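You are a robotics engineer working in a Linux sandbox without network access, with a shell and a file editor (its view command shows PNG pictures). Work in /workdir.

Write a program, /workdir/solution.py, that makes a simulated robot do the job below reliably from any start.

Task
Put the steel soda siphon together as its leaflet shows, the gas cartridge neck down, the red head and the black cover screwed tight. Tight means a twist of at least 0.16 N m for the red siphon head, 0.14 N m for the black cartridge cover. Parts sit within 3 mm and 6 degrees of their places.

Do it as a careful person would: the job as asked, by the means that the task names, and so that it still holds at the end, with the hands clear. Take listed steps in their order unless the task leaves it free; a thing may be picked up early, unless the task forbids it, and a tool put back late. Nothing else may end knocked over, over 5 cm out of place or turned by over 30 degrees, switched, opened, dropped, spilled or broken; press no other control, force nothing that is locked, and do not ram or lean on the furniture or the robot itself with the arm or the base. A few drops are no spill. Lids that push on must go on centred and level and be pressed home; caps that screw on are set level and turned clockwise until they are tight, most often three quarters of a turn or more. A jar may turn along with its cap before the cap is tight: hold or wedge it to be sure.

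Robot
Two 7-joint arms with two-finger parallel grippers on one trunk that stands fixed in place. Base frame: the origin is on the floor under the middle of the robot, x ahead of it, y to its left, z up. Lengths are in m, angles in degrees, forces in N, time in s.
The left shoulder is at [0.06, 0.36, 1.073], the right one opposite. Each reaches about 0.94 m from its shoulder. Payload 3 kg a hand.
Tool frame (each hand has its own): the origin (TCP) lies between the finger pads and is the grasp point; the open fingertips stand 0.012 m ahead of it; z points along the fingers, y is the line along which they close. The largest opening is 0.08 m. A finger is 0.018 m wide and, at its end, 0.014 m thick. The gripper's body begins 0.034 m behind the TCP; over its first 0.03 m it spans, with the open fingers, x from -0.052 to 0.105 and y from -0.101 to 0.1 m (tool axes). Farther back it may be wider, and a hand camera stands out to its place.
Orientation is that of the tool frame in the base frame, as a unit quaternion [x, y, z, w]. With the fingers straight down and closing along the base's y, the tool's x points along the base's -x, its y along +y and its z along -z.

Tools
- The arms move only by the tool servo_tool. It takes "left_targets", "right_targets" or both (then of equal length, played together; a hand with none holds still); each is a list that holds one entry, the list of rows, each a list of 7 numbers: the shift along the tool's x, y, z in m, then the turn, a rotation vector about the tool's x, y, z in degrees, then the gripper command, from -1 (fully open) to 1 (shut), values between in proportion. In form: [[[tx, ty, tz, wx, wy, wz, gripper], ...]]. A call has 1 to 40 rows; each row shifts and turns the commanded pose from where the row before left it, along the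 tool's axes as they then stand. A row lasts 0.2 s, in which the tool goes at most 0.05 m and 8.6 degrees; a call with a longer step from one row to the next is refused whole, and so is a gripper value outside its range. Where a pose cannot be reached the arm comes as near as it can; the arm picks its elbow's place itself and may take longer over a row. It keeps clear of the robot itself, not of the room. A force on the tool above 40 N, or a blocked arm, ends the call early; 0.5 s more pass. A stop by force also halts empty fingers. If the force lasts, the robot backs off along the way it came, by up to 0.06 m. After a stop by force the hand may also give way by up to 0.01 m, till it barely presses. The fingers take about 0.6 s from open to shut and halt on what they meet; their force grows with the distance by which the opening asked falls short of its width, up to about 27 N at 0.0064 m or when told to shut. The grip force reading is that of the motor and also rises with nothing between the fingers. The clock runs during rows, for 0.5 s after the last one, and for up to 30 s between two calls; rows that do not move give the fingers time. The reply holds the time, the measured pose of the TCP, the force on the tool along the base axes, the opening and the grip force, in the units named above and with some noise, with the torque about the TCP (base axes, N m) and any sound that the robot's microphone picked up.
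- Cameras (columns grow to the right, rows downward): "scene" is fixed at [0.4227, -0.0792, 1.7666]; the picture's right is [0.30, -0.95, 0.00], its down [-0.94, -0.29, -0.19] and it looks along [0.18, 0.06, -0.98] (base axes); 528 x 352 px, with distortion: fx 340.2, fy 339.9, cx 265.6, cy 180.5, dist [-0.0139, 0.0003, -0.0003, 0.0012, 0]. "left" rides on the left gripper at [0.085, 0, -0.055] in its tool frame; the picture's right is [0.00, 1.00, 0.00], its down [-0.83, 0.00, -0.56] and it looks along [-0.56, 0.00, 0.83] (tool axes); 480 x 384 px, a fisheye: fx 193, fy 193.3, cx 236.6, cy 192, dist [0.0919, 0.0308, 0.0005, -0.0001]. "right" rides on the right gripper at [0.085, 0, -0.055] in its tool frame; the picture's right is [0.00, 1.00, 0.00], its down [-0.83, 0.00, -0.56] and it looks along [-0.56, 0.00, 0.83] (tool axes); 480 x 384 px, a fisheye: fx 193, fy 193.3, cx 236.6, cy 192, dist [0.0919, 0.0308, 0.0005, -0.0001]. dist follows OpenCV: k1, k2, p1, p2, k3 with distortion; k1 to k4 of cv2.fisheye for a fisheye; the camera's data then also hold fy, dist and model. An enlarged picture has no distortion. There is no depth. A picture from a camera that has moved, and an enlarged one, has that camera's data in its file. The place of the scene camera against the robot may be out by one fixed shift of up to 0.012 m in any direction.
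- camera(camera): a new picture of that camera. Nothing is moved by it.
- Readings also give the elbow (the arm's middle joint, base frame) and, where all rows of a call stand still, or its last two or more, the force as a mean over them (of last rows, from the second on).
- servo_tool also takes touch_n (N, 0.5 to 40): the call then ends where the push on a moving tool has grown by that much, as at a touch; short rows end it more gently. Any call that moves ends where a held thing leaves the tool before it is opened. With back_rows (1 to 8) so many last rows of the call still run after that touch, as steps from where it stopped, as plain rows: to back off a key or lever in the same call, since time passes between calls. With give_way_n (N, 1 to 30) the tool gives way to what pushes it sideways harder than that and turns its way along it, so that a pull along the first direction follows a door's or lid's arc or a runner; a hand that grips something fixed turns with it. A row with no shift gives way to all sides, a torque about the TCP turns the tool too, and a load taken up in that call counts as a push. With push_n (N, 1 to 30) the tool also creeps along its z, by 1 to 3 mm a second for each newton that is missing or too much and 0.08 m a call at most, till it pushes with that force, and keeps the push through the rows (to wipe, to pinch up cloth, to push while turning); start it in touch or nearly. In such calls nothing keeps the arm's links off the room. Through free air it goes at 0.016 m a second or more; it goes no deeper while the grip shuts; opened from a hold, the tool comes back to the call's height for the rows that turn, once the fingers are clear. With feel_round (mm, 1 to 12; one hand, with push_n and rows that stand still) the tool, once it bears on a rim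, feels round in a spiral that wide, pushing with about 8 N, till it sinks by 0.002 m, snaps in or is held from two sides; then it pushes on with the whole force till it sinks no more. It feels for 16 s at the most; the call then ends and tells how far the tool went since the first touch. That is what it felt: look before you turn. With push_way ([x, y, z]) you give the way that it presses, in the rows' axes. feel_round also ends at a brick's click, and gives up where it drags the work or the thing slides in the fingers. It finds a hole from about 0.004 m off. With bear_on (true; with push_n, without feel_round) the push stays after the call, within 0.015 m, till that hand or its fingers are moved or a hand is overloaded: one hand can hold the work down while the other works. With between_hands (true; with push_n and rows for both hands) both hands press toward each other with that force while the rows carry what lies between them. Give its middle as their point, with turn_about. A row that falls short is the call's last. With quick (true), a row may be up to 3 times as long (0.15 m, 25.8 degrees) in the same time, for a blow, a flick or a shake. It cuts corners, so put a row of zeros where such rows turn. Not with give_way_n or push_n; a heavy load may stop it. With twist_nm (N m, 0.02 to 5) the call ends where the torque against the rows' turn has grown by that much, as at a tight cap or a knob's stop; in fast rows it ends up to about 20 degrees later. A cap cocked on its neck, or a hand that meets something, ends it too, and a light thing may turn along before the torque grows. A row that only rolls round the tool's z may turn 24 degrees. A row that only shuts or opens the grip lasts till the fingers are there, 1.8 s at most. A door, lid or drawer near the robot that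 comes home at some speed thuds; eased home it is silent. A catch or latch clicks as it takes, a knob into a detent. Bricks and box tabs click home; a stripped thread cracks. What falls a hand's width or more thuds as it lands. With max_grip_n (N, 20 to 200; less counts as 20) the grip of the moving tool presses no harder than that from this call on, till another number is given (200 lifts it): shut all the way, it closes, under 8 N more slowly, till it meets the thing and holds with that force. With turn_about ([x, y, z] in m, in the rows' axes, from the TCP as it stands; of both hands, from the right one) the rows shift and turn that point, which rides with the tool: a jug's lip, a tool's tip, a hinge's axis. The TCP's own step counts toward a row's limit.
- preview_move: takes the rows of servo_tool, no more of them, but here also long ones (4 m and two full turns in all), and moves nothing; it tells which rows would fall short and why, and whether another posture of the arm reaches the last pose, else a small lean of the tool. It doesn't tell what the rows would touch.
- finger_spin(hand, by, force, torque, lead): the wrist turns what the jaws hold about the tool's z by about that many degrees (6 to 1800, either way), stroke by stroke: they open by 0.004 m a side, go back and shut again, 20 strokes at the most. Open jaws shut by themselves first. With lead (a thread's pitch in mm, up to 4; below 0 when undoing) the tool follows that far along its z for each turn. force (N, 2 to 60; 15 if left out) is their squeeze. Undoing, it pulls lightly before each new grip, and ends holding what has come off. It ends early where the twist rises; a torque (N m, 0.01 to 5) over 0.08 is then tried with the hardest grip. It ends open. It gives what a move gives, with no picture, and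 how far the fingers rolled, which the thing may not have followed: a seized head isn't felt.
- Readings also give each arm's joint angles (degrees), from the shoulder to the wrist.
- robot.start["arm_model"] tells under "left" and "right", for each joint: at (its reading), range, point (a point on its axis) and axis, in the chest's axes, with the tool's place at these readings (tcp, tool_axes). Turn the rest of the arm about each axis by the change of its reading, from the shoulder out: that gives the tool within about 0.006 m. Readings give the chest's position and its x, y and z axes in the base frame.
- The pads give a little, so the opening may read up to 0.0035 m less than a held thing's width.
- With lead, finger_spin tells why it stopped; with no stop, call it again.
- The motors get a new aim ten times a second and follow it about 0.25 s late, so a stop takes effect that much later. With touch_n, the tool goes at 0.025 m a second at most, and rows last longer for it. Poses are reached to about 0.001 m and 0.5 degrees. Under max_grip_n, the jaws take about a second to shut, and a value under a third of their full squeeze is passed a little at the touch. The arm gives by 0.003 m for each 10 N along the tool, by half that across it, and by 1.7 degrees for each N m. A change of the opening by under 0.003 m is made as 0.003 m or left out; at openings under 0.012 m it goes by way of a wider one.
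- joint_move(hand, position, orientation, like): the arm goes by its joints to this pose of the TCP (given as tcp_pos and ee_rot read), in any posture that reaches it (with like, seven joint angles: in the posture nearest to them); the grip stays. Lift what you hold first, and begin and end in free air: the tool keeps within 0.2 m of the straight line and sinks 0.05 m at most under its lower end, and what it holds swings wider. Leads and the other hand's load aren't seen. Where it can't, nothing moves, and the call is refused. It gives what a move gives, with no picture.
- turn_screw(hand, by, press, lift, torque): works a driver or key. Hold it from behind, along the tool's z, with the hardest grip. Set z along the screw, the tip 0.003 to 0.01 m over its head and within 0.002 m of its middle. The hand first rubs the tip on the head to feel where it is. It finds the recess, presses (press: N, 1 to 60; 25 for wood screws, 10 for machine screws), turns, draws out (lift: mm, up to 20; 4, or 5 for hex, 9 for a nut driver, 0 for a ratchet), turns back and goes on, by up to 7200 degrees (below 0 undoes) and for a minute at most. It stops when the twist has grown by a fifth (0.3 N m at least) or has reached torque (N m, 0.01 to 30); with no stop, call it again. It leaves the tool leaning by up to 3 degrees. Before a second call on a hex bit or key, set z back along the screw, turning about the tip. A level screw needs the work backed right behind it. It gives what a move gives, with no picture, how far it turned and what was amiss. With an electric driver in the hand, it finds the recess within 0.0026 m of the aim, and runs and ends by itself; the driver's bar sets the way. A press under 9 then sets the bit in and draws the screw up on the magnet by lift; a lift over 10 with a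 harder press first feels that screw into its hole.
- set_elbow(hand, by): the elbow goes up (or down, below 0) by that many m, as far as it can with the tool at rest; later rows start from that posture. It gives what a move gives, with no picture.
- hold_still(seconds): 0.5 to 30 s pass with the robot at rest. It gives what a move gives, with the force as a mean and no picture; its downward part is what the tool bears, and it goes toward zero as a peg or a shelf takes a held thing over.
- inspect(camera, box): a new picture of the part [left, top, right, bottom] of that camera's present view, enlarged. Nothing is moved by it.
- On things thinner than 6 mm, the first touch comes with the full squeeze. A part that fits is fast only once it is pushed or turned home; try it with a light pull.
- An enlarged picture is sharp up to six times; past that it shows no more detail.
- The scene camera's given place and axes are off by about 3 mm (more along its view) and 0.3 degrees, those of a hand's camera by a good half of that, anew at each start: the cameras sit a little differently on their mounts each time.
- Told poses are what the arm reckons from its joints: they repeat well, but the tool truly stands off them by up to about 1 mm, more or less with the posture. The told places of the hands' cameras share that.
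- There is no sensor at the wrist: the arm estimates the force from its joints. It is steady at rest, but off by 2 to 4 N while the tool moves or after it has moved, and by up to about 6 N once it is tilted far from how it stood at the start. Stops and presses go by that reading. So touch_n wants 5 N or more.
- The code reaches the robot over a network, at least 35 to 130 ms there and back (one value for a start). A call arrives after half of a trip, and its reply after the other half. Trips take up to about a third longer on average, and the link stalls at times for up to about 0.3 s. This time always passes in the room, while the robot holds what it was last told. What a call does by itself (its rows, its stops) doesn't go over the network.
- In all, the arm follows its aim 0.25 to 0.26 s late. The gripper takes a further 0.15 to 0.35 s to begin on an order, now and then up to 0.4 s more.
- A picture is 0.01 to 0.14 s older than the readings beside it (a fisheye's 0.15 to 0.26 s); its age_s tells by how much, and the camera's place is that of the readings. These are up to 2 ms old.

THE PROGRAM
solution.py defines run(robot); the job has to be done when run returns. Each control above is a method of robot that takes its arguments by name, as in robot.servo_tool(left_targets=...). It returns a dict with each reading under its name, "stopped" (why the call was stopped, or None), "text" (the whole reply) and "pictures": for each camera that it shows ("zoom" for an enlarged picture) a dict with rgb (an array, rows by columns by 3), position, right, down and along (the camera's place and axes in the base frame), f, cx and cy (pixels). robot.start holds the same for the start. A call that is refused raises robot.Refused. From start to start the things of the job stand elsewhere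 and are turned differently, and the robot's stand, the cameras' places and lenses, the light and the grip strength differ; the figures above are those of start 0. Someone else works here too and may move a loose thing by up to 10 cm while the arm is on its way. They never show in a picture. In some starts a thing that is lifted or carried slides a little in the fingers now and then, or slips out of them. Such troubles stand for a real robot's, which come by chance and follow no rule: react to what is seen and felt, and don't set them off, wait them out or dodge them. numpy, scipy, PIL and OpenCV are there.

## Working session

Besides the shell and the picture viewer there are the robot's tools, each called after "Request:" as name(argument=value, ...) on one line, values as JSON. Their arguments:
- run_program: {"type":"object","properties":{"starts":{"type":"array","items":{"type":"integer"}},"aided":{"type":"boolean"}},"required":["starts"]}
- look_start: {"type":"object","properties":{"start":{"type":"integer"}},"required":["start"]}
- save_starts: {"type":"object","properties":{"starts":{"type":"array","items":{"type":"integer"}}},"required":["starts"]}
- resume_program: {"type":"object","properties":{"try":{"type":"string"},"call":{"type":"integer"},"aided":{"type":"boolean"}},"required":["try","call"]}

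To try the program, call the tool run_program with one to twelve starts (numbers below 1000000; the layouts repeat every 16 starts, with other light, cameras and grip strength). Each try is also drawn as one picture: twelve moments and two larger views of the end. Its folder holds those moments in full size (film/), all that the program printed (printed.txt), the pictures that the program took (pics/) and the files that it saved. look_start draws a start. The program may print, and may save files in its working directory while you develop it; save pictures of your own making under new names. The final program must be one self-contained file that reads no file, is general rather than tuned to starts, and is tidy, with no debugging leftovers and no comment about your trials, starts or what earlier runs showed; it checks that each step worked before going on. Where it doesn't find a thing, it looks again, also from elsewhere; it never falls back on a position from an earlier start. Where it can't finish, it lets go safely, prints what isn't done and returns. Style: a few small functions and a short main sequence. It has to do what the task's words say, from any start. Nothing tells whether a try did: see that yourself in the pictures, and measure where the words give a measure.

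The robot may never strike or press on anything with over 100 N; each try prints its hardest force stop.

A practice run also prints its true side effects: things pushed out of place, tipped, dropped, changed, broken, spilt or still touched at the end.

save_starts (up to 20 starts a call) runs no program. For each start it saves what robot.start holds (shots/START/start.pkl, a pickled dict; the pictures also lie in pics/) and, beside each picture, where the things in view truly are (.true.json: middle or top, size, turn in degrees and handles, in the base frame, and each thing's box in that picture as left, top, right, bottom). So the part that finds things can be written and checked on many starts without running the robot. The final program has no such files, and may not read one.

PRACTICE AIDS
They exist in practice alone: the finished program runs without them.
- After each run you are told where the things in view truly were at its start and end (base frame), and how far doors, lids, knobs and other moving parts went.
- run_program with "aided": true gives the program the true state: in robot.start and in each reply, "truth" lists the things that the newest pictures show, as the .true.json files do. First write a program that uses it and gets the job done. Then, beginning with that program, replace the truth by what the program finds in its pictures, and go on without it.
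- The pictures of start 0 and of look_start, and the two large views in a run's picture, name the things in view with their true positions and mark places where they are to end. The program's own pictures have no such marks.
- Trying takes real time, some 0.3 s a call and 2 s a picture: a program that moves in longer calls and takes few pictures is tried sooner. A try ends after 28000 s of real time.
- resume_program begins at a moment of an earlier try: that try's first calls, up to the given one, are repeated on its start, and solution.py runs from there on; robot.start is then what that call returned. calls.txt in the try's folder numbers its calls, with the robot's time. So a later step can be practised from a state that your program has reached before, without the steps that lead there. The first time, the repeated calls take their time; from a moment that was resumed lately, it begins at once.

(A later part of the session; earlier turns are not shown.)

```bash
cd /workdir; cat src/a_geom.py src/b_parts.py src/d_arm.py src/e_move.py src/i_main.py
```

```text
"""Puts the steel soda siphon together in the order of its leaflet."""
import functools
import itertools
from collections import namedtuple

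import cv2
import numpy as np
from scipy import ndimage
from scipy.spatial.transform import Rotation

X, Y, UP = np.eye(3)
TABLE = 0.74


class Trouble(Exception):
    """A step that did not work."""


# ---------------------------------------------------------------- geometry

def unit(v):
    return v / np.maximum(np.linalg.norm(v, axis=-1, keepdims=True), 1e-12)


def heading(degrees):
    return turn(UP, degrees)[:3, 0]


def angle(a, b):
    return np.degrees(np.arccos(np.clip(unit(a) @ unit(b), -1, 1)))


def length(line):
    return np.linalg.norm(np.diff(line, axis=0), axis=1).sum()


def shift(*xyz):
    pose = np.eye(4)
    pose[:3, 3] = np.ravel(xyz)
    return pose


def turn(axis, degrees):
    pose = np.eye(4)
    pose[:3, :3] = Rotation.from_rotvec(degrees * np.asarray(axis), degrees=True).as_matrix()
    return pose


def spins(step):
    return np.array([turn(UP, degrees) for degrees in range(0, 360, step)])


def frame(origin, z, x=(0.8, 0.5, 0.3)):
    """The pose at origin with this z axis and its x axis as near to x as can be."""
    pose = shift(origin)
    y = unit(np.cross(z, x))
    pose[:3, :3] = np.column_stack([np.cross(y, unit(z)), y, unit(z)])
    return pose


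def apply(pose, points):
    return points @ np.swapaxes(pose[..., :3, :3], -1, -2) + pose[..., None, :3, 3]


inverse = np.linalg.inv
Thing = namedtuple("Thing", "part pose")
Hold = namedtuple("Hold", "part pose width")   # a part's pose in the tool's frame, and what the jaws then span


class Block(namedtuple("Block", "pose half radius", defaults=[0])):
    """A box, widened by radius round its z axis."""

    def distance(self, points):
        local = np.abs((points - self.pose[:3, 3]) @ self.pose[:3, :3]) - self.half
        side = np.hypot(np.maximum(local[..., 0], 0), np.maximum(local[..., 1], 0)) - self.radius
        return np.hypot(np.maximum(side, 0), np.maximum(local[..., 2], 0))

    def corners(self):
        box = np.array(list(itertools.product((1, -1), repeat=3))) * self.half
        return apply(self.pose, np.vstack([box + self.radius * heading(yaw) for yaw in range(0, 360, 30)]))


def rod(low, high, radius):
    return Block(shift(0, 0, (low + high) / 2), (0, 0, (high - low) / 2), radius)


def hull(things, margin=0.0):
    return [Block(pose @ block.pose, block.half, block.radius + margin) for part, pose in things for block in part.hull]


def outline(things):
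    return np.vstack([block.corners() for block in hull(things)])


def lying(pose):
    return bool(abs(pose[2, 2]) < 0.7)


def middle(thing):
    return apply(thing.pose, np.array([[0, 0, thing.part.length / 2]]))[0]


# ---------------------------------------------------------------- the parts

class Part:
    """A round part. Its frame has the origin in the middle of its lower end, z up its axis."""

    def __init__(self, name, profile, marks, seat=0, floor=0, width=0, span=0, play=0, hung=0, drop=0, tight=0.0):
        self.name = name
        self.marks = [(colour, rod(*np.array(sizes) / 1000)) for colour, *sizes in marks]   # its coloured stretches
        self.hung = hung / 1000      # height of its lower end over the table, in the tube holder
        self.seat = seat / 1000      # height of its place over the flask's foot
        self.floor = floor / 1000    # the fingers stay above this height on the part
        self.drop = drop / 1000      # held so, it has to be let go this far over its place
        self.width = width / 1000    # what the jaws then hold
        self.span = span / 1000      # the opening with which the fingertips press on its top
        self.play = play / 1000      # how far over its place it may rest before it is pressed or screwed home
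        self.tight = tight           # the twist that it is screwed on with
        self.profile = np.reshape(profile, (-1, 2)) / 1000   # (radius, height), anticlockwise round the section
        self.radius, self.length = self.profile.max(0)
        walls = [(max(r0, r1), z1) for (r0, z0), (r1, z1) in zip(self.profile, self.profile[1:]) if z1 > z0]
        self.hull = [rod(0, z, r) for r, z in walls if not any(wide >= r and high > z for wide, high in walls)]
        section = cv2.fillPoly(np.zeros((1700, 420), np.uint8), [np.int32(self.profile * 1e4).round() + 5], 1)
        section[:, :7] = section[:, 7:8]
        self.section = cv2.erode(section, np.ones((5, 5), np.uint8)) > 0

    def contains(self, points):
        column = np.clip(np.hypot(points[..., 0], points[..., 1]) * 1e4 + 5.5, 0, 419).astype(int)
        return self.section[np.clip(points[..., 2] * 1e4 + 5.5, 0, 1699).astype(int), column]

    def spheres(self):
        return np.array([[0, 0, z, rod.radius] for rod in self.hull for z in np.linspace(
            0.3 * rod.radius, 2 * rod.half[2] - 0.3 * rod.radius, int(2 * rod.half[2] / rod.radius) + 1)])

    def stances(self):
        """The poses in which it may rest with its middle over a point of the table."""
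        r, z = (self.profile - [0, self.length / 2]).T
        height, tilt = min(((r * heading(t)[0] + z * heading(t)[1]).max(), t) for t in range(-10, 11))
        fallen = shift(0, 0, height) @ turn(Y, 90 + tilt) @ shift(0, 0, -self.length / 2)
        return ([shift(0, 0, z) for z in {0, self.hung}] + [shift(0, 0, self.length) @ turn(Y, 180)] * (self is SLEEVE)
                + [spin @ fallen for spin in spins(6) if self not in (FLASK, GASKET)])

    def edges(self, eye, spacing):
        """Points on the rims and outlines that face the eye, and the way each edge runs."""
        runs = np.roll(self.profile, -1, 0) - self.profile
        normals = unit(runs[:, ::-1] * [1, -1])
        far, bearing = np.hypot(*eye[:2]), np.arctan2(eye[1], eye[0])
        found = []
        for (r, z), (dr, dz), normal, before in zip(self.profile, runs, normals, np.roll(normals, 1, 0)):
            a = np.linspace(0, 2 * np.pi, max(int(2 * np.pi * r / spacing), 32 * (r > 0)), endpoint=False)
            front = np.stack([far * np.cos(a - bearing) - r, 0 * a + eye[2] - z], 1) @ np.stack([normal, before], 1) > 0
            a = a[front.any(1) if normal @ before < 0.8 else front[:, 0] != front[:, 1]]
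            found.append(np.stack([r * np.cos(a), r * np.sin(a), z + 0 * a, -np.sin(a), np.cos(a), 0 * a], 1))
            if dz > 0 and abs(graze := (r - normal[1] * (eye[2] - z) / normal[0]) / far) < 1:
                for a in bearing + np.arccos(graze) * np.array([-1, 1]):
                    start, run = np.array([[r], [dr]]) * [np.cos(a), np.sin(a), 0] + np.outer([z, dz], UP)
                    shares = np.linspace(0, 1, 2 * min(round(np.hypot(dr, dz) / spacing), 24) + 1)[1::2]
                    found.append(np.array([[*start + s * run, *unit(run)] for s in shares]).reshape(-1, 6))
        return np.hsplit(np.vstack(found), 2)


FLASK = Part("flask", [40, 0, 40, 10, 30.2, 17, 30.2, 99.4, 30.3, 99.4, 30.3, 105.2, 30.2, 105.2, 30.2, 127.4, 26.6, 139,
                       15.5, 149, 15.5, 164, 14.5, 165, 12, 165, 10.9, 164, 10.9, 1],
             [("steel", 125, 145, 26), ("red", 99, 105, 30), ("black", 0, 14, 40)], floor=150, width=31)
SLEEVE = Part("white sleeve", [7.3, 0, 8.8, 0, 10.4, 4, 10.4, 40, 14.8, 40, 14.8, 48, 8.9, 48, 7.3, 46],
              [("white", 40, 48, 15)], seat=125, floor=41.5, width=29.5, span=17, play=15, hung=100)
TUBE = Part("blue riser tube", [0, 0, 3.5, 0, 3.5, 116, 6.6, 120, 6.6, 125, 14.8, 125, 14.8, 128, 6.5, 128, 6.5, 137.5,
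                                5, 139, 0, 139],
            [("blue", 123, 130, 14), ("blue", 0, 113, 3.4)], seat=48, floor=129.5, width=13, play=15, hung=15)
GASKET = Part("gasket", [8.1, 0, 14.8, 0, 14.8, 8, 8.1, 8, 7, 7, 7, 1],
              [("black", 0, 8, 15)], seat=176, floor=1.5, width=29.5, span=17, play=12)
HEAD = Part("red head", [17.6, 0, 21, 0, 21, 39, 17.4, 42, 12.3, 42, 12.3, 63, 10.9, 64, 10.9, 42, 0, 42, 0, 31,
                         16.2, 31, 16.2, 1.4],
            [("red", 0, 42, 21), ("steel", 44, 64, 12)], seat=153, floor=44.5, width=24.5, span=17, play=11, tight=0.16)
HEAD.hull.append(rod(0, 0.039, 0.05))   # the spout and the lever
VALVE = Part("brass valve", [0, 0, 7.5, 0, 8.9, 1.6, 8.9, 32, 6.9, 32, 4.7, 28, 4.7, 16, 0, 16],
             [("brass", 0, 32, 9)], seat=195, floor=14, drop=9.5, width=18, span=12, play=15)
CARTRIDGE = Part("gas cartridge", [0, 0, 3, 0, 4.1, 1, 4.1, 17, 8.9, 28, 8.9, 57, 3, 66, 0, 66],
                 [("steel", 48, 66, 8)], seat=207.5, floor=38, width=18, play=15.5)
COVER = Part("black cover", [13.8, 0, 16, 0, 16, 68, 15, 73.6, 7.7, 78, 0, 78, 0, 73, 12.6, 73, 12.6, 1.3],
             [("black", 0, 78, 16)], seat=205, floor=48, width=32, play=9, tight=0.14)
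CAPPED = [("red", rod(0.153, 0.195, 0.021)), FLASK.marks[-1]]   # the flask's colours once the head is on
ORDER = [SLEEVE, TUBE, GASKET, HEAD, VALVE, CARTRIDGE, COVER]


class Holder:
    """The wooden stand in which the sleeve and the tube hang."""
    name, length, floor, width = "tube holder", 0.14, 0.126, 0.044
    hull = [Block(shift(0, 0, 0.006), (0.065, 0.04, 0.006)), Block(shift(0, 0, 0.07), (0.056, 0.022, 0.07))]
    marks = [("orange", hull[0]), ("orange", Block(shift(0, 0, 0.138), (0.055, 0.022, 0.002)))]

    def contains(self, points):
        return np.any([block.distance(points) == 0 for block in self.hull], 0)

    def spheres(self):
        return np.array([[x, 0, 0.04, 0.046] for x in (-0.03, 0, 0.03)])

    def stances(self):
        return spins(3)[:60]


HOLDER = Holder()


class Fingers:
    """The sharp edges of the wide open fingers, in the tool's frame."""
    length = 0.02
    LINES = np.array([[9, 49.1, -4.5, 9, 49.1, 7.5], [9, 54.2, -4.5, 9, 54.2, 7.5], [9, 41.5, 9.5, 9, 48, 9.5],
                      [9, 41, -5.4, 9, 47, -5.4], [-9, 41, -5.4, -9, 47, -5.4]]) / 1000

    def contains(self, points):
        return np.zeros(points.shape[:-1], bool)

    def edges(self, eye, spacing):
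        starts, ends = np.hsplit(np.vstack([self.LINES, self.LINES * [1, -1, 1, 1, -1, 1]]), 2)
        return np.linspace(starts, ends, 12).reshape(-1, 3), np.tile(unit(ends - starts), (12, 1))

# ---------------------------------------------------------------- collisions and reach

def clearances(room, spheres):
    """For each set of spheres (x, y, z, r), the least gap to each thing in the room; wide gaps only roughly."""
    centres = spheres[..., :3].mean(-2)
    reach = (np.linalg.norm(spheres[..., :3] - centres[..., None, :], axis=-1) + spheres[..., 3]).max(-1)
    gaps = np.stack([block.distance(centres) - reach for block in room])
    for block, gap in zip(room, gaps):
        near = spheres[gap < 0.04]
        gap[gap < 0.04] = (block.distance(near[..., :3]) - near[..., 3]).min(-1)
    return np.moveaxis(gaps, 0, -1)


def crowding(room, spheres):
    """A cost for each set of spheres that grows as they near the room's things, without end where they touch."""
    gaps = clearances(room, spheres)
    return np.where(gaps > 0, np.exp(-np.maximum(gaps, 0) / 0.01), np.inf).sum(-1)


def carried(pose, spheres):
    centres = apply(pose, spheres[:, :3])
    return np.concatenate([centres, np.broadcast_to(spheres[:, 3:], centres[..., :1].shape)], -1)


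def fill(low, high, radius, margin=0.0):
    """Spheres that fill a box given in mm."""
    ticks = [np.linspace(a + radius, b - radius, int((b - a) / (1.6 * radius) + 0.8)) for a, b in zip(low, high)]
    return np.array([[*p, radius + margin] for p in itertools.product(*ticks)]) / 1000


PALM = np.vstack([fill((-22, -103, -112), (22, 103, -34), 13, 3),
                  fill((-52, -17, -84), (-28, 17, -44), 10, 4),
                  fill((72, -19, -86), (112, 19, -47), 13, 4),
                  fill((22, -12, -100), (80, 12, -68), 12, 4),
                  fill((-30, -100, -160), (30, 100, -105), 27, 4)])
FINGER = np.vstack([fill((-9, 0, -5), (9, 15, 12.5), 3.6), fill((-11, 10, -34), (11, 27, -5), 7)])


def hand_spheres(gap, held=None):
    finger = FINGER + [0, gap / 2, 0, 0]
    load = [carried(held.pose, held.part.spheres())] if held else []
    return np.vstack([PALM, finger, finger * [1, -1, 1, 1], *load])


class Chain:
    """The kinematics of one arm, for many postures at once."""
    REST = np.array([25, 15, 0, 100, 0, 70, -45])
    SEEDS = np.array([[25, 20, 0, 90, roll, 70, spin] for roll in (0, 100, -100) for spin in (-150, -45, 60)], float)

    def __init__(self, model, chest):
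        self.at, self.axes = np.array(model["at"]), unit(np.array(model["axis"]))
        self.points = np.array(model["point"]) + chest
        self.low, self.high = np.array(model["range"]).T
        self.tool = frame(model["tcp"] + chest, *np.array(model["tool_axes"])[[2, 0]])
        self.inward = -np.sign(self.points[0, 1])

    def links(self, q):
        """The joints' points and axes and the tool's pose for each row of joint angles."""
        pose, points, axes = np.tile(np.eye(4), (len(q), 1, 1)), [], []
        for point, axis, turned in zip(self.points, self.axes, np.radians(q - self.at).T[..., None, None]):
            skew = np.cross(np.eye(3), axis)
            points.append(pose[:, :3, :3] @ point + pose[:, :3, 3])
            axes.append(pose[:, :3, :3] @ axis)
            pose[:, :3, :3] = pose[:, :3, :3] @ (np.eye(3) + np.sin(turned) * skew + (1 - np.cos(turned)) * skew @ skew)
            pose[:, :3, 3] = points[-1] - pose[:, :3, :3] @ point
        return np.stack(points, 1), np.stack(axes, 1), pose @ self.tool

    def spheres(self, q):
        """Spheres round the elbow, the forearm and the wrist."""
        points, axes, tool = self.links(q)
        wrist, side = points[:, 5], self.inward * axes[:, 5]
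        back = axes[:, 4] * np.sign(np.sum(axes[:, 4] * (points[:, 3] - wrist), 1, keepdims=True))
        spheres = [(wrist + b * back + s * side, r) for b, s, r in (
            (0, 0, .06), (0, .075, .062), (.06, .085, .048), (.12, .08, .048), (.18, .04, .068), (.25, 0, .072), (.32, 0, .075))]
        spheres += [(tool[:, :3, 3] - z * tool[:, :3, 2], .054) for z in (.145, .19, .25)]
        spheres += [((wrist + tool[:, :3, 3] - .19 * tool[:, :3, 2]) / 2, .06), (points[:, 3], .11)]
        return np.stack([np.column_stack([c, np.full(len(q), r)]) for c, r in spheres], 1)

    def solve(self, goals, q, rounds, ease=0.0):
        """Joint angles near q for the goal poses, and which of them are reached."""
        for left in range(rounds, -1, -1):
            points, axes, tool = self.links(q)
            twist = Rotation.from_matrix(goals[:, :3, :3] @ np.swapaxes(tool[:, :3, :3], 1, 2)).as_rotvec()
            miss = np.hstack([goals[:, :3, 3] - tool[:, :3, 3], 0.25 * twist])[..., None]
            if not left:
                return q, np.linalg.norm(miss, axis=(1, 2)) < 0.001
            moves = np.concatenate([np.cross(axes, tool[:, None, :3, 3] - points), 0.25 * axes], 2)
            jacobian = np.swapaxes(moves, 1, 2)
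            away = np.exp((self.low - q) / 15) - np.exp((q - self.high) / 15) + (self.REST - q) / 400
            drift = ease * (left > 5) * away[..., None]
            step = drift + moves @ np.linalg.solve(jacobian @ moves + 3e-4 * np.eye(6), miss - jacobian @ drift)
            step = np.degrees(step[..., 0])
            q = np.clip(q + step / np.maximum(1, np.abs(step).max(1, keepdims=True) / 25), self.low + 5, self.high - 5)

    def strain(self, q):
        """How near postures come to a joint's end, a stretched arm or a straight wrist."""
        ends = np.exp((self.low - q) / 10) + np.exp((q - self.high) / 10)
        return (3 * ends.sum(-1) + 2 * np.exp((27 - q[..., 3]) / 10) + 2 * np.exp(-(q[..., 5] / 18) ** 2)
                + 0.2 * np.mean(((q - self.REST) / 60) ** 2, -1))

    def follow(self, ways, hand, room, seeds=SEEDS):
        """For each way (a row of tool poses): the best joint angles along it, and their cost."""
        cost = np.zeros(len(ways))
        for k in np.argsort(ways[0, :, 2, 3]):
            cost[cost < np.inf] = np.maximum(cost[cost < np.inf], crowding(room, carried(ways[cost < np.inf, k], hand)))
        which = np.repeat(np.flatnonzero(cost < np.inf), len(seeds))
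        best, paths = np.full(len(ways), np.inf), np.zeros((*ways.shape[:2], 7))
        if len(which):
            q, good = self.solve(ways[which, 0], np.resize(seeds, (len(which), 7)), 30, 0.4)
            which, path = which[good], q[good, None]
        for k in range(1, ways.shape[1]):
            if len(which):
                q, good = self.solve(ways[which, k], path[:, -1], 6)
                good &= np.abs(q - path[:, -1]).max(1) < 35
                which, path = which[good], np.concatenate([path, q[:, None]], 1)[good]
        if len(which):
            more = crowding(room, self.spheres(path.reshape(-1, 7))).reshape(path.shape[:2]) + self.strain(path)
            for way, total, angles in zip(which, cost[which] + more.max(1), path):
                if total < best[way]:
                    best[way], paths[way] = total, angles
        return paths, best

    def route(self, start, goal, hand, room):
        """Postures to pass from start to goal, joined by clear straight lines in joint space."""
        def gaps(q):
            return clearances(room, np.concatenate([carried(self.links(q)[2], hand), self.spheres(q)], 1))

        def clear(a, b):
            q = np.linspace(a, b, int(np.abs(a - b).max() / 2.5) + 3)
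            wanted = np.minimum(at_ends, 0) - 0.003 + 0.0005 * np.abs(q[:, None] - ends).max(2, keepdims=True)
            return (gaps(q) > np.minimum(wanted.min(1), 0.02)).all()

        def raised(q, by):
            pose = self.links(q[None])[2]
            return self.solve(shift(by * (UP + 0.4 * unit(self.points[0] - pose[0, :3, 3]))) @ pose, q[None], 12)[0][0]

        ends = np.array([start, goal])
        at_ends = gaps(ends)
        for up, down in sorted(itertools.product((0, 0.06, 0.12, 0.2, 0.3), repeat=2), key=sum):
            a, b = raised(start, up), raised(goal, down)
            for via in ([a, b], [a, raised((a + b) / 2, 0.15), b], [a, np.append(self.REST[:6] - [0, 35, 0, 0, 0, 0], b[6]), b]):
                stops = [start, *via, goal]
                if all(map(clear, stops, stops[1:])):
                    return [q for p, q in zip(stops, stops[1:]) if np.abs(p - q).max() > 0.5]
        raise Trouble("no clear way for the arm")


# ---------------------------------------------------------------- one arm

class Arm:
    """One arm with its hand and camera."""

    def __init__(self, robot, name):
        self.robot, self.name = robot, name
        self.chain = Chain(robot.start["arm_model"][name], np.array(robot.start["chest position"]))
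        self.lens = View(robot.start["pictures"][name])
        self.grip, self.held, self.offset = -1.0, None, np.zeros(3)
        self.other = None
        self.read(robot.start)
        rest = frame((0.42, -0.44 * self.chain.inward, 1.14), -UP, -X)
        self.rest = self.chain.solve(rest[None], self.q[None], 30, 0.4)[0][0]

    def read(self, reply):
        self.pose = shift(reply[self.name + "_tcp_pos"])
        self.pose[:3, :3] = Rotation.from_quat(reply[self.name + "_ee_rot"]).as_matrix()
        self.q = np.array(reply[self.name + "_joint angles"])
        self.gap, self.stopped = reply[self.name + "_finger_gap"], reply["stopped"]
        self.reply = reply
        return reply

    def away_from(self, q):
        return np.abs(self.chain.links(q[None])[2][0] - self.pose).max() > 0.03

    def spheres(self):
        return hand_spheres(self.gap, self.held)

    def blocks(self, q):
        """This arm in posture q, as an obstacle to the other."""
        hand = Block(self.chain.links(q[None])[2][0] @ shift(0, 0, -0.06), (0, 0, 0.075), 0.115)
        return [hand] + [Block(shift(s[:3]), (0, 0, s[3]), s[3]) for s in self.chain.spheres(q[None])[0]]

    def servo(self, rows, **options):
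        rows = [[*map(float, row), self.grip] for row in rows]
        for first in range(0, len(rows), 40):
            reply = self.read(self.robot.servo_tool(**{self.name + "_targets": [rows[first:first + 40]]}, **options))
            if self.stopped:
                break
        return reply

    def move(self, *goals, speed=0.1, **options):
        """Goes through the goal poses in straight lines."""
        rows = []
        for start, goal in zip((self.pose, *goals), goals):
            step = inverse(start) @ goal
            twist = Rotation.from_matrix(step[:3, :3]).as_rotvec(degrees=True)
            n = int(max(np.linalg.norm(step[:3, 3]) / (0.2 * speed), np.linalg.norm(twist) / 7)) + 1
            rows += [[*step[:3, 3] @ turn(twist, k / n)[:3, :3] / n, *twist / n] for k in range(n)]
        self.servo(rows, **options)
        if self.stopped and not options:
            raise Trouble(self.stopped)

    def jaws(self, gap, **options):
        self.grip = float(np.clip(1 - gap / 0.04, -1, 1))
        self.servo([[0] * 6], **options)

    def travel(self, q, room):
        """Goes by the joints to the posture q, round everything in the room; with a load, in short slow legs."""
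        stops = [self.q, *self.chain.route(self.q, q, self.spheres(), room)]
        for a, b in zip(stops, stops[1:]):
            far = length(self.chain.links(np.linspace(a, b, 20))[2][:, :3, 3]) if self.held else 0
            legs = np.linspace(a, b, int(max(np.abs(b - a).max() / 60, far / 0.04)) + 2)
            for start, end in zip(legs, legs[1:]):
                poses = self.chain.links(np.linspace(start, end, 13)[1:])[2]
                try:
                    self.read(self.robot.joint_move(
                        hand=self.name, position=poses[-1, :3, 3].tolist(), like=end.tolist(),
                        orientation=Rotation.from_matrix(poses[-1, :3, :3]).as_quat().tolist()))
                except self.robot.Refused:
                    print("REFUSED", start.round(), end.round(), poses[-1, :3, 3])  #DEV
                    self.move(*poses)
                if self.stopped:
                    raise Trouble(self.stopped)

    def look(self, points, margin=0.012):
        """An enlarged picture of the points and what is near them."""
        self.read(self.robot.hold_still(seconds=0.5))
        near = points[:, None] + margin * np.vstack([np.eye(3), -np.eye(3)])
        pixels = self.lens.project(apply(self.lens.tool @ inverse(self.pose), near.reshape(-1, 3)))
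        middle = np.clip((pixels.min(0) + pixels.max(0)) / 2, 30, (450, 354))
        half = np.clip(np.ptp(pixels, axis=0).max() / 2, 25, 125)
        box = np.clip([middle - half, middle + half], 0, (480, 384)).astype(int).ravel().tolist()
        return View(self.robot.inspect(camera=self.name, box=box)["pictures"]["zoom"], self.offset, self.gap)

    def spans(self, width):
        return min(0.6 * width, width - 0.0045) < self.gap < width + 0.003

    def load(self, tool):
        return [Thing(self.held.part, tool @ self.held.pose)] if self.held else []

    def aligned(self, goal):
        """The tool pose nearest to the present one that has the held part's axis and lower end at the goal."""
        now = self.pose @ self.held.pose
        return frame(goal[:3, 3], goal[:3, 2], now[:3, 0]) @ inverse(self.held.pose)

    def push(self, force):
        self.servo([[0] * 6] * 8, push_n=force)

    def spare_turn(self):
        """How far the wrist may still turn, clockwise and anticlockwise."""
        spare = np.array([self.chain.high[6] - self.q[6], self.q[6] - self.chain.low[6]])
        return spare if self.chain.axes[6] @ self.chain.tool[:3, 2] > 0 else spare[::-1]

    def calibrate(self):
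        """Finds how the camera sits on the hand from a picture of the open fingers."""
        view = self.look(apply(self.pose, Fingers().edges(None, None)[0]), 0.005)
        view.shade = []
        (fingers,), support = fit(view, [Thing(Fingers(), view.tool)], view.tool, (2, 2, 2, 0.01, 0.01, 0.01))
        self.offset -= (inverse(view.tool) @ fingers.pose)[:3, 3]
        print("calibrated", self.name, self.offset * 1000, round(support, 2))  #DEV


def run(robot):
    job = Job(robot)
    try:
        job.persist(job.prepare)
        while job.to_do:
            job.persist(job.mount)
            job.persist(job.put_back)
            finished(job, job.world.mounted[-1])  #DEV
    except Trouble as trouble:
        print("Stopped:", trouble)
    job.leave()
    for part in job.to_do:
        print(f"Not done: the {part.name} is not in its place")
    if np.linalg.norm(job.world.borrowed) > 0.045:
        print("Not done: the tube holder is not back in its place")
```

```bash
cd /workdir; cat src/g_plan.py; cat dev/aided.py dev/m5.py dev/r11.py dev/r14.py dev/mkr.sh dev/lg.sh
```

```text
# ---------------------------------------------------------------- planning

BACK = 0.06                                 # how far before a grasp the hand stops to look
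WRIST = np.array([[0, 0, -0.25, 0.075]])
TOP = Block(shift(0.9, 0, TABLE - 0.1), (0.44, 0.7, 0.1))
Visit = namedtuple("Visit", "cost arm held way path")


def opening(width):
    return min(width + 0.018, 0.08)


def grasp(part, lean, depth=0.0035):
    """The hold in which the tool leans that far from the part's axis."""
    half_pad = 0.009 * np.abs(heading(lean)).sum()
    return Hold(part, inverse(shift(0, 0, part.floor + half_pad) @ turn(Y, 180 - lean) @ shift(0, 0, -depth)), part.width)


def grasps(thing):
    """The ways to hold a resting thing, each with a cost."""
    part, depths = thing.part, (0.0035, 0.007) if lying(thing.pose) else (0.0035,)
    found = [(200 * (depth - 0.0035) + 0.005 * max(lean - 30, 0) + 0.02 * (lean + 90) * (part is GASKET), grasp(part, lean, depth))
             for lean in range(-90, 91, 15) for depth in depths]
    flip = shift(0, 0, part.length + 0.005 * (part is SLEEVE)) @ turn(Y, 180)
    other_end = [(cost + 0.2, held._replace(pose=held.pose @ flip)) for cost, held in found]
    return other_end if thing.pose[2, 2] < -0.7 else found + other_end * (part is COVER and lying(thing.pose))


def makeshifts(thing):
    """Holds that serve only to move a lying part: the tube by its stem, a short part by its two ends."""
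    part = thing.part
    if part is TUBE:
        return [(10 * down, Hold(part, grasp(part, side * lean, 0.007).pose @ shift(0, 0, down), 0.007))
                for down in (0.04, 0.07, 0.1) for side in (1, -1) for lean in (75, 90, 105, 120, 135)]
    ends = turn(X, 90) @ shift(0, 0, -part.length / 2)
    return [(200 * (depth - 0.0035), Hold(part, shift(0, 0, depth) @ turn(UP, side) @ turn(Y, lean) @ ends, part.length))
            for depth in (0.0035, 0.007, 0.0095) for side in (0, 180) for lean in range(0, 180, 36)]


def leaning(held):
    return np.degrees(np.arctan2(-held.pose[0, 2], -held.pose[2, 2]))


def mountable(held):
    """Whether the camera sees both the part's slant and the siphon when the part is brought to it in this grasp."""
    return held.width == held.part.width and -98 < leaning(held) < 68 and abs(leaning(held) + 58) > 8


def rolls(thing):
    """The thing's pose turned about its own axis, in the ways that fingers can follow."""
    if not lying(thing.pose):
        return thing.pose @ spins(180 if thing.part is HOLDER else 15)
    level = frame(thing.pose[:3, 3], thing.pose[:3, 2], UP)
    return level @ np.array([turn(UP, half + roll) for half in (0, 180) for roll in (-16, -8, 0, 8, 16)])


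def lifted(poses, spheres, ceiling):
    """The tool poses, raised till hand and wrist are clear above the ceiling."""
    balls = carried(poses, np.vstack([spheres, WRIST]))
    out = poses.copy()
    out[..., 2, 3] += np.maximum(ceiling + 0.025 - (balls[..., 2] - balls[..., 3]).min(-1), 0)
    return out


def approaches(poses, skew, held, ceiling):
    """For each grasp pose: the way that the empty hand comes down to it and that the loaded hand goes up."""
    poses[:, :3, :3] = turn(UP, skew)[:3, :3] @ poses[:, :3, :3]
    gap, hover = opening(held.width), poses @ shift(0, 0, -BACK)
    empty = lifted(hover, hand_spheres(gap), ceiling)
    loaded = lifted(poses, hand_spheres(gap, held), ceiling) if held.part in ORDER else hover
    return np.stack([empty, (empty + hover) / 2, hover, poses, (poses + loaded) / 2, loaded], 1)


def swept(visit):
    """Spheres round the hand and the arm, at each pose of a visit."""
    hand = carried(visit.way, hand_spheres(opening(visit.held.width)))
    return np.concatenate([hand, visit.arm.chain.spheres(visit.path)], 1)


def distinct(visits):
    """The first of the visits for each arm and hold."""
    found = {}
    for visit in visits:
        found.setdefault((visit.arm, id(visit.held)), visit)
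    return found.values()


def cheapest(options):
    return min(options, key=lambda option: option[0], default=None)


class World:
    """What is known of the table, and the plans that follow from it."""

    def __init__(self, arms):
        self.arms = arms
        self.places = {}     # the poses of the flask, the holder and the loose parts
        self.mounted = []    # the parts on the flask
        self.high = 0.0      # how far the last of them still stands over its place
        self.borrowed = np.zeros(3)   # how far the holder has been moved out of the way
        self.chance, self.whim = np.random.default_rng(0), 0.0   # after a mishap, plans vary by this much cost
        self.clutter = Block(shift(1.1, 0, 0.8), (0.2, 1, 0.25))   # till it is seen: all that may stand at the back

    def group(self, part, pose, mounted=None):
        """The thing at that pose, with all that is mounted on it."""
        riders = (self.mounted if mounted is None else mounted) if part is FLASK else []
        return [Thing(part, pose)] + [Thing(rider, pose @ shift(0, 0, rider.seat + self.high * (rider is riders[-1])))
                                      for rider in riders]

    def siphon(self):
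        return self.group(FLASK, self.places[FLASK])

    def things(self, *but):
        return [thing for place in self.places.items() for thing in self.group(*place) if thing.part not in but]

    def seat(self, part):
        return Thing(part, self.places[FLASK] @ shift(0, 0, part.seat))

    def ceiling(self):
        return max([0.91] + [block.corners()[:, 2].max() for block in hull(self.things())])

    def room(self, arm, things):
        return [TOP, self.clutter, *hull(things, 0.004), *arm.other.blocks(arm.other.rest)]

    def visits(self, arms, holds, thing, obstacles, skew=0):
        """All the ways for these arms to come to the thing with one of these grasps, cheapest first."""
        poses, ceiling, found = rolls(thing), self.ceiling(), []
        ways = np.vstack([approaches(poses @ inverse(held.pose), skew, held, ceiling) for cost, held in holds])
        for arm in arms:
            paths, costs = arm.chain.follow(ways, hand_spheres(opening(holds[0][1].width)), self.room(arm, obstacles))
            costs += np.repeat([cost for cost, held in holds], len(poses)) + 0.6 * (1 + ways[:, 3, 2, 2])
            costs += self.whim * self.chance.random(len(costs))
            found += [Visit(costs[k], arm, holds[k // len(poses)][1], ways[k], paths[k]) for k in np.flatnonzero(costs < np.inf)]
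        return sorted(found, key=lambda visit: visit.cost)

    def picks(self, thing, obstacles=None):
        """The ways to take a thing. Where need be, the jaws come askew to a lying one and turn it as they shut."""
        obstacles = self.things(thing.part) if obstacles is None else obstacles
        ways = [(grasps, skew) for skew in ((0, 12, -12, 24, -24) if lying(thing.pose) else (0,))]
        if lying(thing.pose) and thing.part not in (HEAD, COVER):
            ways += [(makeshifts, skew) for skew in ((0, 18, -18) if thing.part is TUBE else (0,))]
        for holds, skew in ways:
            if found := self.visits(self.arms, holds(thing), thing, obstacles, skew):
                break
        return found

    def neighbours(self, thing):
        """The loose parts that may keep the hands from the thing, nearest first."""
        loose = [Thing(part, self.places[part]) for part in ORDER if part in self.places and part is not thing.part]
        gaps = [min(block.distance(outline([thing])).min() for block in hull([other])) for other in loose]
        return [loose[k] for k in np.argsort(gaps) if gaps[k] < 0.08]

    def delivery(self, arm, held, start):
        """The best way to bring a held part from the posture start to its place on the siphon, if there is one."""
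        def carrying(visit):
            passed = arm.chain.links(np.linspace(start, visit.path[-1], 9))[2][:, :3, 3]
            return np.abs(visit.path[-1] - start).max() / 200 + 1.5 * self.exposed(passed).mean()

        goal = Thing(held.part, shift((0.003 + held.part.drop) * UP) @ self.seat(held.part).pose)
        return cheapest(visit._replace(cost=visit.cost + carrying(visit))
                        for visit in self.visits([arm], [(0, held)], goal, self.things(held.part)))

    def direct(self, thing):
        """The best way to take the thing such that it can be mounted in that grasp, if there is one."""
        options = []
        for pick in distinct(self.picks(thing)):
            if options and pick.cost + 0.6 > cheapest(options).cost:
                break
            if mountable(pick.held) and (delivery := self.delivery(pick.arm, pick.held, pick.path[-1])):
                options.append(pick._replace(cost=pick.cost + delivery.cost))
        return cheapest(options)

    def aside(self, *things):
        """A way to take one of the things such that it can be laid down elsewhere, if there is one."""
        return next((pick for thing in things for pick in distinct(self.picks(thing)) if any(self.rests(pick.arm, pick.held))), None)

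    def getaway(self, arm):
        """The poses through which to lift a load above all things; it stays low while it is near the table's edge."""
        top = lifted(arm.pose, arm.spheres(), self.ceiling())[2, 3] - arm.pose[2, 3]
        steps = [far * heading(yaw) for far in (0.04, 0.08, 0.12, 0.16) for yaw in range(0, 360, 30)]
        lines = np.array([[0 * UP] + [top * UP] * 3] + [[0 * UP, low * UP, step + high * UP, step + top * UP] for step in steps
                                                        for low in top * np.array([0, 0.15, 0.3, 0.6]) for high in (low, top)])
        passed = np.linspace(lines[:, :-1], lines[:, 1:], 11, axis=2)
        ways = np.tile(arm.pose, (len(lines), 22, 1, 1))
        ways[..., :3, 3] += passed[:, 1:].reshape(len(lines), 22, 3)
        costs = arm.chain.follow(ways, arm.spheres() + [0, 0, 0, 0.006], self.room(arm, self.things())[1:], arm.q[None])[1]
        costs[0] = min(costs[0], 4)   # straight up is known to be clear
        peril = self.peril(middle(arm.load(arm.pose)[0]) + passed)
        costs += 150 * (np.sum(peril.mean(2) * np.linalg.norm(np.diff(lines, axis=1), axis=2), 1) + 0.08 * peril[:, -1, -1])
        print("  getaway", middle(arm.load(arm.pose)[0]), lines[costs.argmin(), 1:].ravel(), round(costs[0], 1), round(costs.min(), 1))  #DEV
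        return [shift(point) @ arm.pose for point in lines[costs.argmin(), 1:]]

    def space(self, things, height):
        """For each cell: how far it is from the table's edge and from all that is higher than height."""
        taken = ~self.clutter.table | (self.clutter.heights > height)
        for block in hull(things):
            if block.corners()[:, 2].max() > TABLE + height:
                taken = cv2.fillConvexPoly(np.uint8(taken), cv2.convexHull(np.int32(cells(block.corners())[:, ::-1])), 1) > 0
        return ndimage.distance_transform_edt(~taken, CELL)

    def exposed(self, points):
        """A cost for places near the table's edge or beyond it."""
        return np.exp(-lookup(self.clutter.inland, points) / 0.06)

    def peril(self, points):
        """How likely a part that fell from these points would be lost: off the table, among other things or out of reach."""
        scatter = 0.02 + 0.25 * (points[..., 2] - TABLE)
        reach = np.min([np.linalg.norm((points - arm.chain.points[0])[..., :2], axis=-1) for arm in self.arms], 0)
        return (0.03 + np.exp(-lookup(self.clutter.inland, points) / scatter) + 0.3 * np.exp((reach - 0.86) / scatter)
                + 0.3 * np.exp(-self.clutter.distance(points * [1, 1, 0] + TABLE * UP) / 0.02))

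    def awkward(self, points):
        """A cost for places on the table that the arms reach badly or that lie near its edge."""
        near, far = np.sort([np.linalg.norm((points - arm.chain.points[0])[..., :2], axis=-1) for arm in self.arms], 0)
        return np.exp((near - 0.76) / 0.02) + np.exp((far - 0.82) / 0.04) + 5 * self.exposed(points)

    def rests(self, arm, held):
        """The visits and poses with which a held part can be laid down, in the roomiest places first."""
        part, others = held.part, self.things(held.part)
        space, tall = self.space(others, 0), self.space(others, 0.05)
        costs = self.awkward(GRID) - 20 * np.minimum(tall, 0.16) - 20 * np.minimum(space, 0.08)
        costs[space < 0.04] = np.inf
        if part in self.places:
            costs[np.linalg.norm(GRID - middle(Thing(part, self.places[part])), axis=2) < 0.02] = np.inf
        for _ in range(8):
            if costs.min() == np.inf:
                return
            spot = GRID.reshape(-1, 3)[costs.argmin()]
            costs[np.linalg.norm(GRID - spot, axis=2) < 0.06] = np.inf
            for stance in [np.eye(4)] * (part not in (TUBE, CARTRIDGE)) + list(filter(lying, part.stances()))[::6]:
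                rest = Thing(part, shift(spot) @ stance)
                visit = cheapest(self.visits([arm], [(0, held)], Thing(part, shift(0.002 * UP) @ rest.pose), others))
                if visit and lookup(space, carried(rest.pose, part.spheres())[:, :3]).min() > 0.025:
                    yield visit, rest

    def wishes(self, part, mover, count, hope):
        """The best ways to take a part were the mover not there, and to take the holder if that blocks them all.

        With hope, a way counts at a price even where the other of the flask and the holder has to be moved as well.
        """
        mounted, other = ORDER[:ORDER.index(part)], FLASK if mover is HOLDER else HOLDER
        later = [Thing(p, self.places[p]) for p in ORDER[len(mounted) + 1:] if p in self.places]
        for wanted in (part, HOLDER):
            if not (picks := self.picks(Thing(wanted, self.places[wanted]), later)):
                return
            spheres = np.array([swept(pick) for pick in picks])
            blocked = crowding(hull(self.group(other, self.places[other], mounted), 0.004), spheres).max(1)
            costs = np.minimum(blocked, 4 * (wanted is part) if hope else 30) + [pick.cost + 1.5 * (not mountable(pick.held)) for pick in picks]
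            best = costs.argsort()[:count]
            yield mounted, costs[best], spheres[best, 1:5]
            if mover is HOLDER or blocked.min() < np.inf or not hope:
                return
            mounted = [*mounted, part]   # the holder has to be put back afterwards

    def beside(self, mover):
        return self.things(mover, *(self.mounted if mover is FLASK else []))

    def tracks(self, mover, steps):
        """The ways low over the table by which the mover can make these steps, straight or round a corner."""
        discs, others = carried(self.places[mover], mover.spheres()), self.beside(mover)
        if mover is FLASK:
            others.append(Thing(HOLDER, shift(-self.borrowed) @ self.places[HOLDER]))
        tracks = np.array([[0 * step, step * bend, step] for step in steps for bend in (0.5, X, Y)])
        lines = discs[:, :3] + np.vstack([np.linspace(tracks[:, k], tracks[:, k + 1], 15) for k in (0, 1)])[..., None, :]
        gaps = [(lookup(self.space(others, height), lines) - discs[:, 3]).min(-1) for height in (0, 0.044)]
        low, high = [gap.min(0) > np.minimum(gap[0] - 0.002, 0.008) for gap in gaps]
        tracks[..., 2] = np.where(low, 0.012, 0.054)[:, None]
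        return tracks[high & (gaps[0][-1] > (0.015 if mover is FLASK else 0.002))]

    def shoves(self, mover, hope=True):
        """The tracks to places for the flask or the holder that leave more room to take the loose parts, best first."""
        parts = [part for part in ORDER if part in self.places][:None if mover is FLASK and hope else 1]
        wishes = [wish for part in parts for wish in self.wishes(part, mover, 150 if part is parts[0] else 40, hope)]

        @functools.cache
        def hindrance(x, y):
            pose = shift(x, y, 0) @ self.places[mover]
            gaps = [costs + crowding(hull(self.group(mover, pose, mounted), 0.006), spheres).max(1)
                    for mounted, costs, spheres in wishes]
            return sum(min(gap.min(), 12 if hope else 30) for gap in gaps) + self.awkward(pose[:3, 3]) / (1 if mover is FLASK else 4)

        ticks, toil = np.arange(-0.4, 0.41, 0.02), 1.5 if mover is FLASK else 15
        steps = [(x, y, 0) for x in ticks for y in ticks if 0.01 < np.hypot(x, y) < (0.4 if mover is FLASK else 0.2)]
        tracks = self.tracks(mover, np.array(steps))
        costs = np.array([hindrance(*track[-1, :2]) + 1 + toil * length(track) + 2 * (track[0, 2] > 0.02) for track in tracks])
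        print("  shoves", mover.name, "now", round(hindrance(0, 0), 1), "best", np.sort(costs)[:1], len(costs))  #DEV
        return [tracks[k] for k in costs.argsort() if costs[k] < hindrance(0, 0)]

    def carry(self, mover, tracks):
        """The first of these tracks that an arm can take the mover along, with the visit for it, if there is one."""
        handle = self.seat(HEAD) if mover is FLASK and HEAD in self.mounted else Thing(mover, self.places[mover])
        picks = self.picks(handle)[:24] if len(tracks) else []
        for track, pick in itertools.product(tracks[:16], picks):
            passed = np.vstack([np.linspace(a, b, 4) for a, b in zip(track, track[1:])])
            way = [shift(point) @ pick.way[3] for point in passed] + [shift(*track[-1, :2], 0) @ pose for pose in pick.way[3::-1]]
            room, hand = self.room(pick.arm, self.beside(mover)), hand_spheres(opening(pick.held.width))
            if pick.arm.chain.follow(np.array([way]), hand, room, pick.path[3:4])[1][0] < pick.cost + 2:
                return pick, track


# ---------------- DEV helpers
import pickle, time
np.set_printoptions(suppress=True,precision=2,linewidth=200)
NAMES={'steel siphon flask':FLASK,'white level sleeve':SLEEVE,'blue riser tube':TUBE,'siphon gasket':GASKET,'brass gas valve':VALVE,'gas cartridge':CARTRIDGE,'red siphon head':HEAD,'black cartridge cover':COVER}
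def true_thing(t):
    part=NAMES[t['name']]; c=np.array(t['centre'])
    if t['tilt']<45: return Thing(part,shift(c-UP*part.length/2))
    a=heading(t['yaw']-90*(part is HEAD)); return Thing(part,frame(c-a*part.length/2,a,UP))
LOG=[]; VERBOSE=False
import builtins
def print(*a,**k):
    if 'OFFLINE' in globals(): return builtins.print(*a,**k)
    with open('log.txt','a') as f: builtins.print(*a,**k,file=f)
    if str(a[0]).startswith(('Trouble','Stopped','GAVE','FINI','shove ','aside','REFUSED','Not')): builtins.print(*[str(x)[:110] for x in a],**k)
_fit=fit
def fit(view,things,pivot,doubt,others=()):
    out,q=_fit(view,things,pivot,doubt,others)
    name=lambda ts:[(getattr(t.part,'name','fingers'),t.pose) for t in ts]
    LOG.append(dict(pic=view.lens,offset=(inverse(view.tool)@view.pose@inverse(CAMERA))[:3,3],shade=[tuple(b) for b in view.shade],things=name(things),pivot=pivot,doubt=doubt,others=name(others),out=name(out),support=q))
    c=inverse(pivot)@out[0].pose@inverse(things[0].pose)@pivot
    if VERBOSE: print(f"    fit#{len(LOG)-1} {name(things)[-1][0]} x{len(things)} q={q:.2f}",np.round(c[:3,3]*1000,1),np.round(Rotation.from_matrix(c[:3,:3]).as_rotvec(degrees=True),1))
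    return out,q
def dump(): pickle.dump(LOG,open('log.pkl','wb'))
BYNAME={p.name:p for p in [HOLDER,*NAMES.values()]}
class Proxy:
    def __init__(s,robot,start=None,n=0): s._r=robot; s.start=start or robot.start; s.Refused=robot.Refused; s.n=n; s.T={t['name']:t for t in s.start.get('truth',[])}; s.states={}
    def __getattr__(s,k):
        def call(**kw):
            s.n+=1; r=getattr(s._r,k)(**kw); s.last=r
            if r.get('stopped') and 'torque grew' not in r['stopped'] and 'as much as was asked' not in r['stopped']: print('STOP',s.n,k,r['stopped'][:200])
            if snd:=[l for l in r['text'].split('\n') if 'sound' in l.lower() or 'heard' in l.lower()]: print('SOUND',s.n,snd[0][:150])
            s.T.update({t['name']:t for t in r.get('truth',[]) or []})
            return r
        return call
def pack(job):
    w=job.world; pk=lambda t:t and (t.part.name,t.pose,t.width); c=w.clutter
    return dict(arms=[(a.offset,a.grip,pk(a.held)) for a in job.arms],places={p.name:q for p,q in w.places.items()},mounted=[p.name for p in w.mounted],clutter=(np.packbits(c.table),np.uint8(np.round(c.heights*900))) if isinstance(c,Clutter) else None,to_do=len(job.to_do),surveys=job.surveys,high=w.high,borrowed=w.borrowed)
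def unpack(job,s):
    un=lambda t:t and Hold(BYNAME[t[0]],t[1],t[2] if len(t)>2 else BYNAME[t[0]].width); w=job.world
    for a,(o,g,h) in zip(job.arms,s['arms']): a.offset,a.grip,a.held=o,g,un(h)
    w.places={BYNAME[n]:q for n,q in s['places'].items()}; w.mounted=[BYNAME[n] for n in s['mounted']]; job.surveys=s['surveys']; job.to_do=ORDER[7-s.get('to_do',7-len(s['mounted'])):]; w.high=s.get('high',0); w.borrowed=s.get('borrowed',np.zeros(3))
    if s['clutter']:
        c=w.clutter=Clutter.__new__(Clutter); c.heights=s['clutter'][1]/900; c.table=np.unpackbits(s['clutter'][0])[:c.heights.size].reshape(c.heights.shape)>0
        c.inland=ndimage.distance_transform_edt(c.table,CELL); c.gaps=ndimage.distance_transform_edt(np.arange(0.002, 0.4, 2 * CELL) > c.heights[::2, ::2, None], 2 * CELL)
def checkpoint(job,tag):
    r=job.robot
    st=dict(r.start); st['pictures']={k:dict(p,rgb=np.zeros((1,1,3),np.uint8)) for k,p in st['pictures'].items()}
    r.states[tag]=dict(pack(job),n=r.n,start=st,T=dict(r.T))
    pickle.dump(r.states,open('states.pkl','wb')); print(f'@{tag} call {r.n}')
def restore(robot):
    import base64,zlib
    s=pickle.loads(zlib.decompress(base64.b64decode(STATE)))
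    for k in ('left','right'): s['start']['pictures'][k]['rgb']=np.zeros((384,480,3),np.uint8)
    job=Job(Proxy(robot,s['start'],s['n'])); job.robot.T=s['T']; job.robot.tag=s['tag']
    r=job.robot.hold_still(seconds=0.5); unpack(job,s)
    for a in job.arms: a.read(r)
    return job
def errors(job):
    T=job.robot.T; out=''
    for n,p in NAMES.items():
        if n in T and p in job.world.places:
            t,f=true_thing(T[n]),Thing(p,job.world.places[p]); out+=f" {p.name[-5:]} {np.linalg.norm(middle(t)-middle(f))*1000:.0f}/{angle(t.pose[:3,2],f.pose[:3,2]):.0f}"
    if 'tube holder' in T: out+=f" holder {np.linalg.norm(job.world.places[HOLDER][:2,3]-T['tube holder']['centre'][:2])*1000:.0f}"
    return out
def surveyed(job,survey):
    pickle.dump([dict(pic=v.lens,offset=(inverse(v.tool)@v.pose@inverse(CAMERA))[:3,3]) for v in survey.views],open(f'survey{job.surveys}.pkl','wb'))
    print('SURVEY errors',errors(job)); checkpoint(job,f'survey{job.surveys}')
def tell(job,*parts):
    job.robot.camera(camera='scene'); T=job.robot.T
    if T: print('   TRUE',*[f"{p.name[-6:]} {T[n]['centre']} yaw {T[n]['yaw']} tilt {T[n]['tilt']};" for n,p in NAMES.items() if p in parts and n in T])
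def finished(job,part): tell(job,FLASK,part); checkpoint(job,'done '+part.name)
def backtrace(e):
    import traceback
    if not isinstance(e,Trouble): print('Trouble BUG',*[f'{f.name}:{f.lineno}' for f in traceback.extract_tb(e.__traceback__)],repr(e))
_run=run
def run(robot):
    try: _run(Proxy(robot)); print('FINISHED')
    finally: dump()
def run(robot):
    job=restore(robot)
    try:
        while job.to_do:
            job.persist(job.mount); job.persist(job.put_back); finished(job,job.world.mounted[-1])
    except Trouble as e: print('Stopped',e)
    job.leave(); print('FINISHED'); dump()
def run(robot):
    job=restore(robot); r=job.robot; arm=job.arms[1]
    def show(tag):
        r.camera(camera=arm.name); T=r.T; builtins.print(tag,*[f"{n[-5:]} {T[n]['centre']} {T[n]['yaw']} {T[n]['tilt']};" for n in ('steel siphon flask','siphon gasket','red siphon head')],arm.reply[arm.name+'_force'])
    show('released')
    for _ in range(3): arm.read(r.hold_still(seconds=2)); show('wait')
    arm=job.over(HEAD); show('over'); job.centre(arm,HEAD); job.pinch(arm,HEAD); show('pinched')
    arm.move(shift(0.015*UP)@arm.pose,speed=0.02); show('pulled')
    arm.move(shift(-0.012*UP)@arm.pose,speed=0.02,touch_n=7); show('down'); job.unhand(arm,HEAD); show('open')
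#!/bin/bash
# mkr.sh run tag script
cd /workdir; cat src/[a-h]_*.py dev/aided.py > solution.py
python3 - "$1" "$2" >> solution.py <<'P'
import sys,pickle,glob,base64,zlib
s=pickle.load(open(glob.glob(f'/workdir/runs/{sys.argv[1]}*/states.pkl')[0],'rb'))[sys.argv[2]]
s['tag']=sys.argv[2]
print('STATE=',base64.b64encode(zlib.compress(pickle.dumps(s)))); print('call',s['n'],file=sys.stderr)
P
cat "$3" >> solution.py
#!/bin/bash
# lg.sh run_start [from-pattern]
sed 's/np.float64//g; s/array//g; s/; the commanded pose is now the measured one//' /workdir/runs/$1/log.txt | grep -v "as much as was\|^  find\|^@done\|TRUE" | sed -n "/${2:-.}/,\$p" | cut -c1-${3:-170}
```

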